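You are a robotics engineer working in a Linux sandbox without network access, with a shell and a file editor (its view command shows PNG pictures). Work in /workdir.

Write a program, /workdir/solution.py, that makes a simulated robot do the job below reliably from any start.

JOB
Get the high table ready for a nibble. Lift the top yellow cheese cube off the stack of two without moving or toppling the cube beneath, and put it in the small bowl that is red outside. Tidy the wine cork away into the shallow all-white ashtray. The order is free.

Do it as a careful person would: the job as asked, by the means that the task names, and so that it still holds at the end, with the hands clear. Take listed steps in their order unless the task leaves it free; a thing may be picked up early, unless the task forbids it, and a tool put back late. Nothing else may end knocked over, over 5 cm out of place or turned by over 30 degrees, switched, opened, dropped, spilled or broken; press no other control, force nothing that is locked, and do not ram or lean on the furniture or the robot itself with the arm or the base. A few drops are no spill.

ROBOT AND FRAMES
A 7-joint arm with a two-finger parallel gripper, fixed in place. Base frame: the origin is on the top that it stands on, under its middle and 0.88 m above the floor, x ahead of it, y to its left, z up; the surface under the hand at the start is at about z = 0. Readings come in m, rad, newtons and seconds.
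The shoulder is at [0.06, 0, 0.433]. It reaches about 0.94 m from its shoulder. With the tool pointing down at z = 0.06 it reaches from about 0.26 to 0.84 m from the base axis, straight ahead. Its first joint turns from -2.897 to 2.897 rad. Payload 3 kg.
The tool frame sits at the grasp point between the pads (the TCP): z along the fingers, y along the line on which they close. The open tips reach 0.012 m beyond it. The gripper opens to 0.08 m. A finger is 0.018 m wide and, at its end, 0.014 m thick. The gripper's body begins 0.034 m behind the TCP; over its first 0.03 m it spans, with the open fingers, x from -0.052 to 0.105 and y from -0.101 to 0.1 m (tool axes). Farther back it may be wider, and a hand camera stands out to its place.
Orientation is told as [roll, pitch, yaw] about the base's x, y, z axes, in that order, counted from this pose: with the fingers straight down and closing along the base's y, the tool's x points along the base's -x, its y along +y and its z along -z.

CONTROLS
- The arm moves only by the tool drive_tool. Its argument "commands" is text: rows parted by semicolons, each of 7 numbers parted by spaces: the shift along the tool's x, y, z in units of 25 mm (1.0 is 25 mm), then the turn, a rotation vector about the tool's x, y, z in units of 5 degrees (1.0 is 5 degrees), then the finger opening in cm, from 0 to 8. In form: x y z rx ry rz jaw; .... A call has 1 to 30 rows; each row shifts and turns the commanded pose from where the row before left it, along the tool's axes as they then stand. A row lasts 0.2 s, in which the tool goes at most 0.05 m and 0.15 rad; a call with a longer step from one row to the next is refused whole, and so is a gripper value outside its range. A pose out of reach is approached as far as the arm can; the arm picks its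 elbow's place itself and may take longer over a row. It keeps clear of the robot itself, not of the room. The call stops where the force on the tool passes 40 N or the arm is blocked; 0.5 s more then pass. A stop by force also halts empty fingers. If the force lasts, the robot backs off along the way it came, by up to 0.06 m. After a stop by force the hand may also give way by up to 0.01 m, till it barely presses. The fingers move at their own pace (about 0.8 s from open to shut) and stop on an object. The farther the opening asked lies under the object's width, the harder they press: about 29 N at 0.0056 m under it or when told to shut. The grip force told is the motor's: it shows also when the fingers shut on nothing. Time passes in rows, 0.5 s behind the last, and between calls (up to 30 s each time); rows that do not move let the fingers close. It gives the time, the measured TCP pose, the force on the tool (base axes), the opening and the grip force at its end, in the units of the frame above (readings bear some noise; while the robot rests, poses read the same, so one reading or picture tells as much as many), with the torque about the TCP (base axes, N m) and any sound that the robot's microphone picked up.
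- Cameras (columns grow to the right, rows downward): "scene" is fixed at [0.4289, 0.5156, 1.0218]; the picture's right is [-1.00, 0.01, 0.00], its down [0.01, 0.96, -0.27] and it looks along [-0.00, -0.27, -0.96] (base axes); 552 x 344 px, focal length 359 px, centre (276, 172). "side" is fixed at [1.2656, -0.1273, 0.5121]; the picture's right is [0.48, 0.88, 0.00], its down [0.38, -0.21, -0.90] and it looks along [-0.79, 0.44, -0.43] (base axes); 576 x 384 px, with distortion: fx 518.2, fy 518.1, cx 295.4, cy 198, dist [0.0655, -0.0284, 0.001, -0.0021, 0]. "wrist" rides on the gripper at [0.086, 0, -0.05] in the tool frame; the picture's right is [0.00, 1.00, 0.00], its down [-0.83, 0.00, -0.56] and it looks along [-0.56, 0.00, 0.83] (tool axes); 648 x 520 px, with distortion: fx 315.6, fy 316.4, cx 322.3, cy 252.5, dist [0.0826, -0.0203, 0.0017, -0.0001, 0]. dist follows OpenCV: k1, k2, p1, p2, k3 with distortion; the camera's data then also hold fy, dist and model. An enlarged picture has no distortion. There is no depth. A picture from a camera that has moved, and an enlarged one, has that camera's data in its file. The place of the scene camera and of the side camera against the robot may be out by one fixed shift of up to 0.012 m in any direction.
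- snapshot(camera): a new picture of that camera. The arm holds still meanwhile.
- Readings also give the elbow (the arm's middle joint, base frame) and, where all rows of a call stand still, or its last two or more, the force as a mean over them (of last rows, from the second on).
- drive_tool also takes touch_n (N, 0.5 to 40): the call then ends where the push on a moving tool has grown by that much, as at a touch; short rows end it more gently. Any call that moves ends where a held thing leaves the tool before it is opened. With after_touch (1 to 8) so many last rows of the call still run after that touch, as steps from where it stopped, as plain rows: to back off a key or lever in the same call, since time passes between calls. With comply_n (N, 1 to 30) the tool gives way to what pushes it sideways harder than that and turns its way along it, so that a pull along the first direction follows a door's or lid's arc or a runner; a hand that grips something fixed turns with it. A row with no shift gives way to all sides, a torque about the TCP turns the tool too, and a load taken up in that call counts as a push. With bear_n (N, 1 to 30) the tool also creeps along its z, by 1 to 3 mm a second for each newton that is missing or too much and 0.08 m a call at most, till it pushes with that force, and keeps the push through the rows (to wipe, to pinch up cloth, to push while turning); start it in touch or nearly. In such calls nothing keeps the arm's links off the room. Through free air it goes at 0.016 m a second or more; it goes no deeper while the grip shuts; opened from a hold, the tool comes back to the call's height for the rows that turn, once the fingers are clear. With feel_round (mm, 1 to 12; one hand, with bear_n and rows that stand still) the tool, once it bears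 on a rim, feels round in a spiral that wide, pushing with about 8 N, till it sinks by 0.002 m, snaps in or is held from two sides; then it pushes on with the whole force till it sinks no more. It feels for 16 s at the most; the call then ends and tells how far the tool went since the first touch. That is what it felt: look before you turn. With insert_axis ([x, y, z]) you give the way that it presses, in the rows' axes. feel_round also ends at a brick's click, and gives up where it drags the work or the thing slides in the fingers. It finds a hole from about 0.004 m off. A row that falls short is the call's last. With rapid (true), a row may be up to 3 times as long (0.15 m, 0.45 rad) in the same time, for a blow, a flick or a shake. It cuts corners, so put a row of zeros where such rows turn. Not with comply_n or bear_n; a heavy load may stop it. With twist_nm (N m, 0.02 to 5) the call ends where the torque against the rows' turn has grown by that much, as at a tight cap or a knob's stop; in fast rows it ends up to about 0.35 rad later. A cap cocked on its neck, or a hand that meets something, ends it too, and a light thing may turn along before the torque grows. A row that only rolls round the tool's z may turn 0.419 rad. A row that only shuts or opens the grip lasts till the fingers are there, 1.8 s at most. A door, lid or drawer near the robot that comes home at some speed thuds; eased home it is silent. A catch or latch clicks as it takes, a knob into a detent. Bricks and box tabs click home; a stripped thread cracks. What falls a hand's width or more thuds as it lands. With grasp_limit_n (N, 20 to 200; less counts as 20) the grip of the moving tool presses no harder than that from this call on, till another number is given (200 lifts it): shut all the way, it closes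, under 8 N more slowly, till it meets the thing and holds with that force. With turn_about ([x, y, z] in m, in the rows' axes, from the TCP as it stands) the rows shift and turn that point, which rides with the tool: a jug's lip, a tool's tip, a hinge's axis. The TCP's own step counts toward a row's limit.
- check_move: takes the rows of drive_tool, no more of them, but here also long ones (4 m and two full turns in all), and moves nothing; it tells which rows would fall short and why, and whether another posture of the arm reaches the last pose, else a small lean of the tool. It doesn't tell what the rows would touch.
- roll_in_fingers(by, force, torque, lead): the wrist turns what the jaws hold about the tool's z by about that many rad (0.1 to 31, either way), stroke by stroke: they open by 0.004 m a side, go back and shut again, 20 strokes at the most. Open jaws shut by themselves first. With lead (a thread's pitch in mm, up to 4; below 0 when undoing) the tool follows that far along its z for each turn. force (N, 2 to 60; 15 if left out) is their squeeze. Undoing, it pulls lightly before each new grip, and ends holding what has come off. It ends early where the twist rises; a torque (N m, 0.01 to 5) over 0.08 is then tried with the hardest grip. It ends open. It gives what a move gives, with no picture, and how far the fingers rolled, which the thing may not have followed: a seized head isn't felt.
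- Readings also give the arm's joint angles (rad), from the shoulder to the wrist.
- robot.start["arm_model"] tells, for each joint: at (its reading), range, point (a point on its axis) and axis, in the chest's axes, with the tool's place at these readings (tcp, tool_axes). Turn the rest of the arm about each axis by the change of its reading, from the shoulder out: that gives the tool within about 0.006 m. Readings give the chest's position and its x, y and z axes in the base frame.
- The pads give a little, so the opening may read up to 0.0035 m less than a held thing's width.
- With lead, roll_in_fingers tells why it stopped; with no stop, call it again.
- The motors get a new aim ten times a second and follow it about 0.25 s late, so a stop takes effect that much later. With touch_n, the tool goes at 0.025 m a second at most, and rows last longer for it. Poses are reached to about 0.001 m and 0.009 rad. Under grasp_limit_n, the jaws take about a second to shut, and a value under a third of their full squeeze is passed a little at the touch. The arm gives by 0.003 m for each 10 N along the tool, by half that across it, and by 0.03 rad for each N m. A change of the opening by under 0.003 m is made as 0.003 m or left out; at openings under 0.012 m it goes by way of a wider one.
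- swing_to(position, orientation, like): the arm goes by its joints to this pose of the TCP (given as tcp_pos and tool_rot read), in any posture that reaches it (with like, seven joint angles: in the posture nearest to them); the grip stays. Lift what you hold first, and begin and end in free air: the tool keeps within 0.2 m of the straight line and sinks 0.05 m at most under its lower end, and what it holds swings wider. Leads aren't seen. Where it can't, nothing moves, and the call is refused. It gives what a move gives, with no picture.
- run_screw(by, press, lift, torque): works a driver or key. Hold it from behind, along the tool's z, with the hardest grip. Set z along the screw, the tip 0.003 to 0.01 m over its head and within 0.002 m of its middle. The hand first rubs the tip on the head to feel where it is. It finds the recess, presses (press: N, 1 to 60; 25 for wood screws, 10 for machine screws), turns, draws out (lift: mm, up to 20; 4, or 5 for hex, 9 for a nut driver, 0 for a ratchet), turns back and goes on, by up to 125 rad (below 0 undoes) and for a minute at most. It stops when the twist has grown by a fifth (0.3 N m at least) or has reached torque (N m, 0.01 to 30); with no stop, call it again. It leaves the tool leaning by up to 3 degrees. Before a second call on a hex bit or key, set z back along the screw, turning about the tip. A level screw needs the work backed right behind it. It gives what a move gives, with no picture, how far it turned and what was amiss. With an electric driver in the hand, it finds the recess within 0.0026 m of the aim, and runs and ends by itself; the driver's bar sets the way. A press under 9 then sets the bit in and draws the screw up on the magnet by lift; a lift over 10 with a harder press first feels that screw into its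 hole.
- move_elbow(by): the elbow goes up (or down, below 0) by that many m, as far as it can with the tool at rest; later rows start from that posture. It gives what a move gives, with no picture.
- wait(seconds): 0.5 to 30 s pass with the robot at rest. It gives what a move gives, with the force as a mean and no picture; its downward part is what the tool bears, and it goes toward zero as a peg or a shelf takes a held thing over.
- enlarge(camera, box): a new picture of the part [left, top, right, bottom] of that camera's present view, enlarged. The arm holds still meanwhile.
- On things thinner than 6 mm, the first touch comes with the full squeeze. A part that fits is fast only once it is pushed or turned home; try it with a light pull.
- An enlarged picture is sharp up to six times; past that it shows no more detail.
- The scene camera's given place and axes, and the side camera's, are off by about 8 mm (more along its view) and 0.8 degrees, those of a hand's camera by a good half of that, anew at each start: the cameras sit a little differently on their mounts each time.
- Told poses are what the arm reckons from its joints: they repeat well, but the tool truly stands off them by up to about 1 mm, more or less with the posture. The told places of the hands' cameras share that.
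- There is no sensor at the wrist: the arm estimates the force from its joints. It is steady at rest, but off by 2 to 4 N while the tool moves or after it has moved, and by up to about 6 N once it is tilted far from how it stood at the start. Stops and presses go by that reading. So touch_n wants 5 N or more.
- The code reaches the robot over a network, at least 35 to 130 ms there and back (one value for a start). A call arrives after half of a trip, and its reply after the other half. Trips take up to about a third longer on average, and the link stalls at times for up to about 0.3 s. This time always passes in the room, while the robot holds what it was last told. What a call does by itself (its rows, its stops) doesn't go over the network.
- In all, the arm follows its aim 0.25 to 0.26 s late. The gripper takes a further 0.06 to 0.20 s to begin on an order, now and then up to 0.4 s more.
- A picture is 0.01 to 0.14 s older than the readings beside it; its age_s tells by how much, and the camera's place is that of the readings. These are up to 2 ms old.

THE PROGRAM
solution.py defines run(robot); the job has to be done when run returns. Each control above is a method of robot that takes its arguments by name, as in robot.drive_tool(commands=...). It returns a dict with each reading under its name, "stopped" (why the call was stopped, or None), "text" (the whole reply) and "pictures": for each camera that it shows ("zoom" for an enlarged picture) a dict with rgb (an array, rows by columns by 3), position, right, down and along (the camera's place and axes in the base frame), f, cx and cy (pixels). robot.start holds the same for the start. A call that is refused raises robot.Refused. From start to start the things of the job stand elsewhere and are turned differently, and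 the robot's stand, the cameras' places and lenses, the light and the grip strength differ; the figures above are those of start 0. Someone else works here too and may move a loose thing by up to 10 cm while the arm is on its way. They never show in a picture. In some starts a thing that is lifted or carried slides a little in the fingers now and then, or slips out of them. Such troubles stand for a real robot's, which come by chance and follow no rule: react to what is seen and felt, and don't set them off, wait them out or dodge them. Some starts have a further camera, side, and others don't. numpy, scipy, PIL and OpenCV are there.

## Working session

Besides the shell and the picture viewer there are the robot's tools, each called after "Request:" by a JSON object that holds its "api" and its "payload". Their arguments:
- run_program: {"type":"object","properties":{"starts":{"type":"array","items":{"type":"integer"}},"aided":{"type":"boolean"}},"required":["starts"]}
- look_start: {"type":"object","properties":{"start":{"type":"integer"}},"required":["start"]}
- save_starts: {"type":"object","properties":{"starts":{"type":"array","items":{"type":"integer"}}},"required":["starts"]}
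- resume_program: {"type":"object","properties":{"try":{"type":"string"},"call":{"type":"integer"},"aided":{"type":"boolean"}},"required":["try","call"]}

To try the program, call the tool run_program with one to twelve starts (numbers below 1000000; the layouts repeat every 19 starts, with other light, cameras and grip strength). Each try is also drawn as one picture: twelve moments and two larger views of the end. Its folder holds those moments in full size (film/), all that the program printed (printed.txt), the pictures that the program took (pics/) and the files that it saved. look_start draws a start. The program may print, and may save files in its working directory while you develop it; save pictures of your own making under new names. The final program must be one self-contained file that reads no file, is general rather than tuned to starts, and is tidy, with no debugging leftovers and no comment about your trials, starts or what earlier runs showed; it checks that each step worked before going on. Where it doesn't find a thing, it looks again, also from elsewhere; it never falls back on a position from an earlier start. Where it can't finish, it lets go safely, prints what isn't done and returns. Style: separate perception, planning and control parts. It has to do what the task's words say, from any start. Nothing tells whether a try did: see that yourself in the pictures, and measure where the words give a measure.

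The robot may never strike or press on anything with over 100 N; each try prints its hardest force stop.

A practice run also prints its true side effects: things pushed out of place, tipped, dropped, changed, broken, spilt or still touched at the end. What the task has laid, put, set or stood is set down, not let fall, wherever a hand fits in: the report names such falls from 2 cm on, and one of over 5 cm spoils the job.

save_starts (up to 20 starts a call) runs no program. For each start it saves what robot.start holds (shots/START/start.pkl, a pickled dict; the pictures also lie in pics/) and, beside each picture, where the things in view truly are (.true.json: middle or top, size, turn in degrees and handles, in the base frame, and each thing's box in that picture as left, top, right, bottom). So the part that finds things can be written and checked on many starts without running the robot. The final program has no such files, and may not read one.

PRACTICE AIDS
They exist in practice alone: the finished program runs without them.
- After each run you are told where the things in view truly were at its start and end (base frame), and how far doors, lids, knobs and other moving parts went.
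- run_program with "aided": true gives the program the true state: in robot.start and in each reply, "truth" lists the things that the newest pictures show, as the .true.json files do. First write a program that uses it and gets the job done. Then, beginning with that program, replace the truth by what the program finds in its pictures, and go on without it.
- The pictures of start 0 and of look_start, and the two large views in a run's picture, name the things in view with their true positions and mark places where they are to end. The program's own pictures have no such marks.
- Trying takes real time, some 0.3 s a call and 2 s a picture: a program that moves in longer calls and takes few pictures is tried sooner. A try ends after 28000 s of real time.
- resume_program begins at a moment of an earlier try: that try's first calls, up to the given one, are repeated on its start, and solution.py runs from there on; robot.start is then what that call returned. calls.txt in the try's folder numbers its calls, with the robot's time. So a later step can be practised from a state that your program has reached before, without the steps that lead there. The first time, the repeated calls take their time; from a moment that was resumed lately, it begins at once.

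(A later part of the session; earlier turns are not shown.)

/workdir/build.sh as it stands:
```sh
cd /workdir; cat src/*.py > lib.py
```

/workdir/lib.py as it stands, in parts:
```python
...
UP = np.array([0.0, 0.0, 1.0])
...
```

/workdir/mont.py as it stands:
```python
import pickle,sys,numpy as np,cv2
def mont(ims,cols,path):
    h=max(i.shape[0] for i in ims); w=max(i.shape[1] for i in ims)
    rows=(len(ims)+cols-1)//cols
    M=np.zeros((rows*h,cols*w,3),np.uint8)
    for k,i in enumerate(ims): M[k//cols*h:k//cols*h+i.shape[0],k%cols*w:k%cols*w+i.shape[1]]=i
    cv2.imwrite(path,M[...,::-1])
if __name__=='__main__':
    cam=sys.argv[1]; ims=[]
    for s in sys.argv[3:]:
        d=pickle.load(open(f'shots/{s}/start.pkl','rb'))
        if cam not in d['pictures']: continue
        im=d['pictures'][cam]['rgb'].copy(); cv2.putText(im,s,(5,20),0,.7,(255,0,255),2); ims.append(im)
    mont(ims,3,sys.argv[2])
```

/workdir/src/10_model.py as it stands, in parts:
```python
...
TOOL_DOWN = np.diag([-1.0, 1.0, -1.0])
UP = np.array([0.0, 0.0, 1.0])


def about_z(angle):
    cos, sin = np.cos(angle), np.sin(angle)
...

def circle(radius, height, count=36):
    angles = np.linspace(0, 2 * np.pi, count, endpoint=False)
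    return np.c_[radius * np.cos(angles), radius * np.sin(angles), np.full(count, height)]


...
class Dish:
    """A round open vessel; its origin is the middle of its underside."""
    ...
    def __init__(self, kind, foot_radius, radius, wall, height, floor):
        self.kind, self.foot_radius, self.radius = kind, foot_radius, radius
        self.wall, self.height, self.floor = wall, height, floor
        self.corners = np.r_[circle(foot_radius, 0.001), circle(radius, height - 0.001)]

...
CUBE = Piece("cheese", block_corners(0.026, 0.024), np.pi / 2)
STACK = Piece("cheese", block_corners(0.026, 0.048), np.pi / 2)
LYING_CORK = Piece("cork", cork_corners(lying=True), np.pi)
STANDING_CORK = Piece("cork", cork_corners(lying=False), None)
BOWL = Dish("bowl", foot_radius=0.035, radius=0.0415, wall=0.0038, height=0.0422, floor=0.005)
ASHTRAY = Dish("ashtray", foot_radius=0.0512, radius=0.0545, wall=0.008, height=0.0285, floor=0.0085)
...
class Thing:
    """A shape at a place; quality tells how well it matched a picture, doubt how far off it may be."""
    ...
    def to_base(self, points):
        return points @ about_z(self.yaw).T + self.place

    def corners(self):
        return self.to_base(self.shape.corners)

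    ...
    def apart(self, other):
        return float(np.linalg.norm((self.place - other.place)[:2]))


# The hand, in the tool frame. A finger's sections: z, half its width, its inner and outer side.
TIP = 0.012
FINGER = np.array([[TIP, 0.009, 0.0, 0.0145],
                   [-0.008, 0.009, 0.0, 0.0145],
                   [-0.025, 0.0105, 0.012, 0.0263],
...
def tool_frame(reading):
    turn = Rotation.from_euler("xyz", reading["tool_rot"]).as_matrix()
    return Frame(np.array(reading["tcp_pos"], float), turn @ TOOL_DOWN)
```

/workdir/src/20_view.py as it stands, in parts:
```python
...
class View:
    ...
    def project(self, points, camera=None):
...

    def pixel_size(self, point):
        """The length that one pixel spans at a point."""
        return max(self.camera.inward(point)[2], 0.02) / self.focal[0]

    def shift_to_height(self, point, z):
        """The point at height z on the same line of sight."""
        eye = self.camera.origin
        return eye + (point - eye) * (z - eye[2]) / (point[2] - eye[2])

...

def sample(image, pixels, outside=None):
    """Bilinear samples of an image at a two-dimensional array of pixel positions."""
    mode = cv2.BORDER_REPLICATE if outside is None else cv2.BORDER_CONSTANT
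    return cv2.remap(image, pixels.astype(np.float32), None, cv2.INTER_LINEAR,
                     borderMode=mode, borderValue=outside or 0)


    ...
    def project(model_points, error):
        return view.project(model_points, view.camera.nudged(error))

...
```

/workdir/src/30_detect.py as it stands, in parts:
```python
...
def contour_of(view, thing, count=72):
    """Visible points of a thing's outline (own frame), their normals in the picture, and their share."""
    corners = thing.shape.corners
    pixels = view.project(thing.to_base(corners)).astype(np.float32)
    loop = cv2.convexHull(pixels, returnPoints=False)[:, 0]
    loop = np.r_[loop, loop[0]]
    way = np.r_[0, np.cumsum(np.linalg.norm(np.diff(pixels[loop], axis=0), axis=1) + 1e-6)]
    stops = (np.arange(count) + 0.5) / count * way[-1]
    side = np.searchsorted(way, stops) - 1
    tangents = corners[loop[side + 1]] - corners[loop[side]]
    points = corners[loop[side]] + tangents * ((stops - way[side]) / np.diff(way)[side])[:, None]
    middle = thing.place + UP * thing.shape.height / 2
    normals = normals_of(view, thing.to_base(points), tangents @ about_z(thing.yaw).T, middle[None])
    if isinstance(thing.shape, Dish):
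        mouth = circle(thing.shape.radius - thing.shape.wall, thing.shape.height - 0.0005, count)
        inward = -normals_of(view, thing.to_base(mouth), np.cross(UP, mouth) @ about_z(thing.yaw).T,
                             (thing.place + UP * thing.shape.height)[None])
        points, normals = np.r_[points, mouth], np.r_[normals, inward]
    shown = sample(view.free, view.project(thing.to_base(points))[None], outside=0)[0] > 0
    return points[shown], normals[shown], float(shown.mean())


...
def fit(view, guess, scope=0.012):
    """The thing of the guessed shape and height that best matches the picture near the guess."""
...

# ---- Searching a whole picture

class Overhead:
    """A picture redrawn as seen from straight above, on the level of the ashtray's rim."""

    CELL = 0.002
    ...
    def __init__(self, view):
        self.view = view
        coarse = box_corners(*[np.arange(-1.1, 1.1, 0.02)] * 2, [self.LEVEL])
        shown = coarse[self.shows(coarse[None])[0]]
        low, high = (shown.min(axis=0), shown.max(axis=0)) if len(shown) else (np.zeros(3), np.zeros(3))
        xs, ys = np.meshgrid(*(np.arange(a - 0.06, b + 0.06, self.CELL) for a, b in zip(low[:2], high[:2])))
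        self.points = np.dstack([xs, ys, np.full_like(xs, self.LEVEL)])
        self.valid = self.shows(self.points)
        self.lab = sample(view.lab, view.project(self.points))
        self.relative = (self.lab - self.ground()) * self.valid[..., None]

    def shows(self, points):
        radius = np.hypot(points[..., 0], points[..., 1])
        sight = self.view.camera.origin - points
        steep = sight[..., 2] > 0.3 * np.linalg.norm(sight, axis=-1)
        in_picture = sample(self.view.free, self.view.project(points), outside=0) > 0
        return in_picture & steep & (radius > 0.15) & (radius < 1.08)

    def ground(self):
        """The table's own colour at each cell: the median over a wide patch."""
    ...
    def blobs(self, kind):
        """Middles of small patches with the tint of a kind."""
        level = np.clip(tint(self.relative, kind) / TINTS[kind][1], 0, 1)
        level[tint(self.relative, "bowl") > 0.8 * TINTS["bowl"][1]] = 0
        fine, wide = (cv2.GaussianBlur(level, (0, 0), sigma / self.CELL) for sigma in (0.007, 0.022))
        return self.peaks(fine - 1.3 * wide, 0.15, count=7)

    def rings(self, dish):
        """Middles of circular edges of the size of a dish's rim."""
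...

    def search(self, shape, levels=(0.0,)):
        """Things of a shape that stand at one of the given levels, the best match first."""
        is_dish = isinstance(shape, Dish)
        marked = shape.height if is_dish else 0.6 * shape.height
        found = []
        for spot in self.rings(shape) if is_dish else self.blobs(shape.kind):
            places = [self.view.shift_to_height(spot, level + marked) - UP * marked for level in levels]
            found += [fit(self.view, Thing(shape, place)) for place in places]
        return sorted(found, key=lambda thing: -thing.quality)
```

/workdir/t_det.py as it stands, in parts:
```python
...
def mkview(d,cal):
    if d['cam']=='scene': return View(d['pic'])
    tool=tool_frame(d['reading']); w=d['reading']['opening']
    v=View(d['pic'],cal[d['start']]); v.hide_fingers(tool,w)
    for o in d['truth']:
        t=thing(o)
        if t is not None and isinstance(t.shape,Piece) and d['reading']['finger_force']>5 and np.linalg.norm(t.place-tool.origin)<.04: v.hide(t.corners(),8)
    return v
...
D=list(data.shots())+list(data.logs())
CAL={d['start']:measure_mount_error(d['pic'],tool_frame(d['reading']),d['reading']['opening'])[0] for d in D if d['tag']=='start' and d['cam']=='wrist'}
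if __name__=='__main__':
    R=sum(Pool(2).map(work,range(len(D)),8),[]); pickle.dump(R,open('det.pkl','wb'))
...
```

View /workdir/viz/f.png

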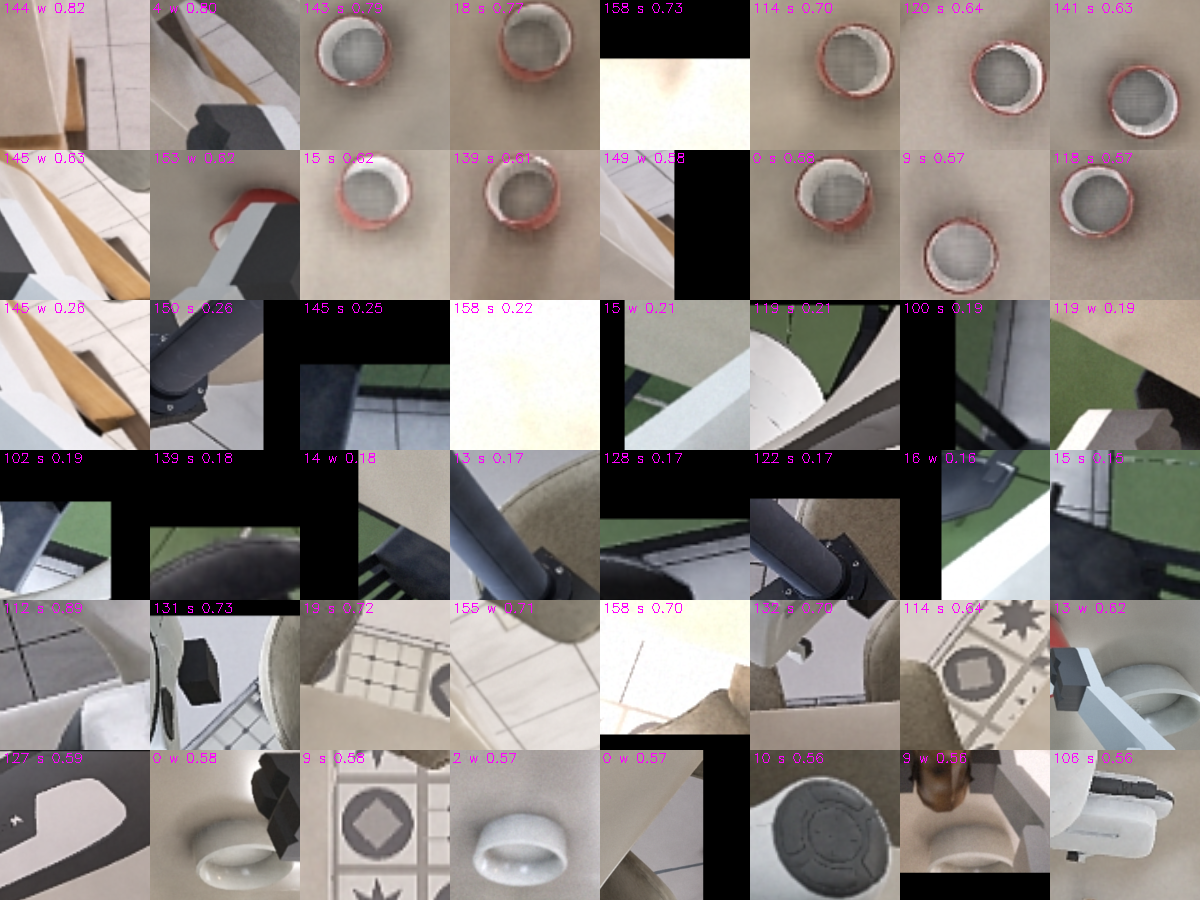

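```bash
cd /workdir && python - <<'E'
p='src/30_detect.py'; s=open(p).read()
a=s.index('    def search(self')
s=s[:a].rstrip()+'''


def is_plausible(thing):
    radius, azimuth = polar(thing.place)
    return thing.quality >= LEAST_QUALITY and 0.18 < radius < 1.0 and abs(azimuth) < WIDEST_AZIMUTH


def distinct(things):
    """The plausible things, best first, without those that overlap a better one."""
    kept = []
    for thing in sorted(filter(is_plausible, things), key=lambda thing: -thing.quality):
        if all(thing.apart(other) > 0.4 * (thing.shape.width + other.shape.width) for other in kept):
            kept.append(thing)
    return kept


def can_rest(piece, dishes):
    """Whether a piece stands on the table beside the dishes, or on the floor of one of them."""
    around = [dish for dish in dishes if piece.apart(dish) < dish.shape.foot_radius + 0.3 * piece.shape.width]
    if not around:
        return piece.place[2] == 0
    return piece.shape is not STACK and around[0].holds(piece)


def inventory(view, expected=()):
    """All that a view shows, best first. The expected things are also tried where they were."""
    overhead = Overhead(view)
    expected = [thing for thing in expected if view.shows(thing.place[None, None])[0, 0]]

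    def guess(shape, spot, level, share):
        marked = share * shape.height
        return Thing(shape, np.r_[view.shift_to_height(spot, level + marked)[:2], level])

    guesses = [guess(shape, spot, 0.0, 1.0) for shape in (BOWL, ASHTRAY) for spot in overhead.rings(shape)]
    guesses += [thing for thing in expected if isinstance(thing.shape, Dish)]
    dishes = distinct(fit(view, thing) for thing in guesses)
    dishes = [next(dish for dish in dishes if dish.shape is shape) for shape in {dish.shape for dish in dishes}]

    levels = {0.0} | {dish.shape.floor for dish in dishes}
    guesses = [guess(shape, spot, level, 0.6) for kind, shapes in PIECES.items()
               for spot in overhead.blobs(kind) for shape in shapes for level in levels]
    guesses += [thing for thing in expected if isinstance(thing.shape, Piece)]
    pieces = [fit(view, thing) for thing in guesses if can_rest(thing, dishes)]
    pieces = distinct(piece for piece in pieces if can_rest(piece, dishes))
    return sorted(dishes + pieces, key=lambda thing: -thing.quality)
'''
s=s.replace('''# ---- Searching a whole picture
''','''# ---- Searching a whole picture

LEAST_QUALITY = 0.45

''')
s=s.replace('''        in_picture = sample(self.view.free, self.view.project(points), outside=0) > 0
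        return in_picture & steep''','''        return self.view.shows(points) & steep''')
s=s.replace('''    shown = sample(view.free, view.project(thing.to_base(points))[None], outside=0)[0] > 0
''','''    shown = view.shows(thing.to_base(points))
''').replace("view.shows(thing.place[None, None])[0, 0]","view.shows(thing.corners()).any()").replace("self.shows(coarse[None])[0]","self.shows(coarse)")
open(p,'w').write(s)
p='src/20_view.py'; s=open(p).read()
s=s.replace('''    def pixel_size(self''','''    def shows(self, points):
        """Whether each point lies in the part of the picture that the hand leaves free."""
        column, row = np.moveaxis(np.round(self.project(points)).astype(int), -1, 0)
        rows, columns = self.free.shape
        inside = (row >= 0) & (row < rows) & (column >= 0) & (column < columns)
        return inside & (self.free[row % rows, column % columns] > 0)

    def pixel_size(self''')
s=s.replace('''def sample(image, pixels, outside=None):
    """Bilinear samples of an image at a two-dimensional array of pixel positions."""
    mode = cv2.BORDER_REPLICATE if outside is None else cv2.BORDER_CONSTANT
    return cv2.remap(image, pixels.astype(np.float32), None, cv2.INTER_LINEAR,
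                     borderMode=mode, borderValue=outside or 0)''','''def sample(image, pixels):
    """Bilinear samples of an image at a two-dimensional array of pixel positions."""
    return cv2.remap(image, pixels.astype(np.float32), None, cv2.INTER_LINEAR, borderMode=cv2.BORDER_REPLICATE)''')
open(p,'w').write(s)
p='src/10_model.py'; s=open(p).read()
s=s.replace('''UP = np.array([0.0, 0.0, 1.0])
''','''UP = np.array([0.0, 0.0, 1.0])
SHOULDER = np.array([0.06, 0.0, 0.433])
WIDEST_AZIMUTH = 1.8
''')
s=s.replace('''def circle(''','''def polar(point):
    """A point's level distance from the shoulder, and its azimuth."""
    x, y = point[:2] - SHOULDER[:2]
    return np.hypot(x, y), np.arctan2(y, x)


def from_polar(radius, azimuth, z):
    return np.array([SHOULDER[0] + radius * np.cos(azimuth), SHOULDER[1] + radius * np.sin(azimuth), z])


def circle(''',1)
s=s.replace('''        self.wall, self.height, self.floor = wall, height, floor
''','''        self.width, self.wall, self.height, self.floor = 2 * radius, wall, height, floor
''')
s=s.replace('''BOWL = Dish(''','''PIECES = {"cheese": (STACK, CUBE), "cork": (LYING_CORK, STANDING_CORK)}
BOWL = Dish(''')
s=s.replace('''        return float(np.linalg.norm((self.place - other.place)[:2]))
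''','''        return float(np.linalg.norm((self.place - other.place)[:2]))

    def holds(self, piece):
        """Whether a piece rests on the floor of this dish."""
        room = self.shape.radius - self.shape.wall - 0.3 * piece.shape.width
        return piece.place[2] == self.shape.floor and self.apart(piece) < room
''')
open(p,'w').write(s)
E
sh build.sh
cat > t_inv.py <<'E'
from t_det import *
from collections import Counter
def truths(d):
    T=[t for t in map(thing,d['all']) if t is not None]
    C=[t for t in T if t.shape is CUBE]
    if len(C)==2 and C[0].apart(C[1])<.01 and abs(abs(C[0].place[2]-C[1].place[2])-.024)<.002 or (len(C)==1 and abs(C[0].place[2]-.024)<.002 and d['reading']['finger_force']<5):
        T=[t for t in T if t.shape is not CUBE]+[Thing(STACK,np.r_[C[0].place[:2],0],C[0].yaw)]
    return T
NM={id(v):k for k,v in dict(STACK=STACK,CUBE=CUBE,LY=LYING_CORK,ST=STANDING_CORK,BOWL=BOWL,ASH=ASHTRAY).items()}
def work(i):
    d=D[i]; t0=time.time(); v=mkview(d,CAL); T=truths(d); rng=np.random.default_rng(i)
    tool=tool_frame(d['reading']); T=[t for t in T if not(d['reading']['finger_force']>5 and isinstance(t.shape,Piece) and np.linalg.norm(t.place-tool.origin)<.04)]
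    ex=[replace(t,place=np.r_[t.place[:2]+rng.normal(0,.002,2),0]) for t in T if t.place[2]<.003] if d['tag'].endswith(('hover','pre','in')) else []
    F=inventory(v,ex); out=[]; dt=time.time()-t0
    for t in T:
        g=[f for f in F if f.shape.kind==t.shape.kind and f.apart(t)<.05]; g.sort(key=t.apart)
        if g: F.remove(g[0])
        out.append(dict(i=i,start=d['start'],tag=d['tag'],cam=d['cam'],name=NM[id(t.shape)],got=NM[id(g[0].shape)] if g else None,q=g[0].quality if g else 0,err=g[0].apart(t) if g else None,near=np.linalg.norm((t.place-tool.origin)[:2]),shown=v.shows(t.corners()).mean(),t=dt,dz=g[0].place[2]-t.place[2] if g else 0))
    for f in F: out.append(dict(i=i,start=d['start'],tag=d['tag'],cam=d['cam'],name='false',kind=f.shape.kind,got=NM[id(f.shape)],bad=f.quality,badp=f.place,doubt=f.doubt,t=dt))
    return out
if __name__=='__main__':
    R=sum(Pool(2).map(work,range(len(D)),8),[]); pickle.dump([r for r in R if r['name']=='false'],open('det.pkl','wb')); pickle.dump(R,open('inv.pkl','wb'))
    print('time',np.percentile([r['t'] for r in R],[50,100]))
    for name in('BOWL','ASH','STACK','CUBE','LY'):
        for lab,sel in(('scene',lambda r:r['cam']=='scene'),('near',lambda r:r['cam']=='wrist' and r['near']<.06 and r['tag']!='start'),('mid',lambda r:r['cam']=='wrist' and .06<r['near']<.2 and r['shown']>.95),('far',lambda r:r['cam']=='wrist' and r['near']>.2 and r['shown']>.95)):
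            S=[r for r in R if r['name']==name and sel(r)]; G=[r for r in S if r['got']==name]
            if G: print(f'{name:6}{lab:6}',dict(Counter(r['got'] for r in S)),'q',np.percentile([r['q'] for r in G],[0,10,50]),'err',np.percentile([r['err']*1e3 for r in G],[50,100]),[(r['start'],r['tag'],r['got']) for r in S if r['got']!=name][:6] if lab in('near',) else '')
    print([(r['start'],r['tag'],r['got'],round(r['bad'],2),round(float(r['doubt']),3)) for r in R if r['name']=='false'])
E
python t_inv.py
```

```text
time [0.44 1.21]
BOWL  scene  {'BOWL': 89, None: 3} q [0.51 0.72 0.92] err [12.82 34.55] 
BOWL  near   {'BOWL': 56} q [0.61 0.76 0.92] err [0.91 3.5 ] []
BOWL  mid    {'BOWL': 13} q [0.96 0.97 0.99] err [1.34 4.59] 
BOWL  far    {'BOWL': 55} q [0.49 0.9  0.99] err [ 4.14 14.6 ] 
ASH   scene  {'ASH': 84, None: 8} q [0.55 0.88 1.  ] err [13.48 34.9 ] 
ASH   near   {'ASH': 59, None: 1} q [0.67 0.69 0.74] err [0.98 1.8 ] [(6, 'ashtray_in', None)]
ASH   mid    {'ASH': 16} q [0.71 0.73 0.8 ] err [1.96 3.21] 
ASH   far    {'ASH': 36, None: 1} q [0.61 0.67 0.82] err [ 3.84 25.98] 
STACK scene  {'STACK': 70, 'CUBE': 11} q [1. 1. 1.] err [13.32 34.2 ] 
STACK near   {'STACK': 37} q [0.46 0.9  1.  ] err [0.98 2.32] []
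STACK mid    {'STACK': 26} q [0.94 0.99 1.  ] err [1.33 4.55] 
STACK far    {'STACK': 23} q [0.98 0.99 1.  ] err [2.73 4.18] 
CUBE  scene  {'CUBE': 15, None: 5, 'STACK': 2} q [0.53 0.63 1.  ] err [13.07 25.35] 
CUBE  near   {'CUBE': 22, None: 1} q [0.5  0.68 0.88] err [0.82 1.69] [(5, 'top_lift', None)]
CUBE  mid    {'CUBE': 16, None: 2} q [0.98 1.   1.  ] err [1.36 2.3 ] 
LY    scene  {'LY': 76, 'ST': 4, None: 12} q [0.8  0.94 1.  ] err [11.99 35.45] 
LY    near   {'LY': 47, None: 1} q [0.6  0.77 0.85] err [0.99 3.92] [(0, 'cork_pre', None)]
LY    mid    {'LY': 40, None: 1} q [0.65 0.67 0.86] err [1.7  4.14] 
LY    far    {'LY': 9} q [0.59 0.81 0.95] err [2.32 5.75] 
[(2, 'start', 'CUBE', 0.77, 0.01), (4, 'start', 'LY', 0.8, 0.013), (8, 'start', 'CUBE', 0.81, 0.008), (9, 'start', 'LY', 0.53, 0.06), (9, 'start', 'ST', 0.48, 0.059), (15, 'start', 'CUBE', 0.7, 0.009), (17, 'start', 'CUBE', 0.74, 0.008), (105, 'start', 'CUBE', 0.78, 0.011), (110, 'start', 'ASH', 0.46, 0.019), (113, 'start', 'CUBE', 0.57, 0.009), (113, 'start', 'ST', 0.48, 0.005), (114, 'start', 'ST', 0.48, 0.035), (117, 'start', 'CUBE', 0.78, 0.008), (118, 'start', 'CUBE', 0.7, 0.013), (118, 'start', 'ST', 0.56, 0.02), (120, 'start', 'CUBE', 0.7, 0.009), (121, 'start', 'CUBE', 0.74, 0.056), (124, 'start', 'LY', 1.0, 0.033), (126, 'start', 'CUBE', 0.69, 0.009), (129, 'start', 'CUBE', 0.78, 0.007), (131, 'start', 'ST', 0.63, 0.031), (131, 'start', 'CUBE', 0.71, 0.01), (132, 'start', 'CUBE', 0.79, 0.007), (135, 'start', 'CUBE', 0.79, 0.007), (136, 'start', 'CUBE', 0.62, 0.008), (140, 'start', 'CUBE', 0.69, 0.008), (145, 'start', 'LY', 0.63, 0.013), (145, 'start', 'LY', 0.59, 0.009), (145, 'start', 'ST', 0.5, 0.008), (146, 'start', 'CUBE', 0.79, 0.01), (149, 'start', 'ST', 0.73, 0.015), (149, 'start', 'CUBE', 0.7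, 0.011), (149, 'start', 'LY', 0.58, 0.016), (150, 'start', 'ASH', 0.46, 0.013), (152, 'start', 'CUBE', 0.69, 0.011), (153, 'start', 'ST', 0.67, 0.014), (153, 'start', 'LY', 0.65, 0.015), (154, 'start', 'CUBE', 0.65, 0.005), (155, 'start', 'CUBE', 0.79, 0.009), (156, 'start', 'LY', 0.52, 0.054), (158, 'start', 'LY', 0.73, 0.045), (0, 'top_look', 'ASH', 0.58, 0.007), (0, 'ashtray_look2', 'LY', 0.48, 0.003), (1, 'top_hover', 'CUBE', 0.5, 0.001), (1, 'end', 'LY', 0.7, 0.061), (17, 'top_hover', 'CUBE', 0.51, 0.001), (18, 'ramekin_look', 'ASH', 0.52, 0.004), (18, 'top_hover', 'CUBE', 0.51, 0.001), (2, 'top_hover', 'CUBE', 0.53, 0.001), (2, 'ashtray_look2', 'LY', 0.75, 0.003), (6, 'top_hover', 'CUBE', 0.52, 0.001), (6, 'ashtray_look2', 'LY', 0.86, 0.003), (8, 'top_hover', 'CUBE', 0.52, 0.001), (8, 'top_lift', 'ASH', 0.45, 0.004), (9, 'top_hover', 'CUBE', 0.51, 0.001), (9, 'cork_look', 'CUBE', 0.58, 0.003), (9, 'cork_lift', 'ASH', 0.54, 0.004), (9, 'end', 'LY', 0.51, 0.06)]
```

```bash
cd /workdir && cat > t_bad.py <<'E'
from t_det import *
from mont import mont
R=pickle.load(open('det.pkl','rb')); ims=[]
for r in [r for r in R if r['tag']!='start' or len(sys.argv)>1][:40]:
    d=D[r['i']]; v=mkview(d,CAL); c=v.project(r['badp'][None]+UP*.01)[0]; h=int(.09/v.pixel_size(r['badp'])); size=190;k=size/2/h
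    im=cv2.warpAffine(d['pic']['rgb'],np.array([[k,0,size/2-k*c[0]],[0,k,size/2-k*c[1]]]),(size,size)); cv2.circle(im,(size//2,size//2),2,(255,0,255),-1)
    cv2.putText(im,f"{r['start']} {r['cam'][0]} {r['got']} {r['bad']:.2f}",(2,12),0,.45,(255,0,255),1); ims.append(im)
mont(ims,6,'viz/f.png')
E
python t_bad.py
```

```text
(no output)
```

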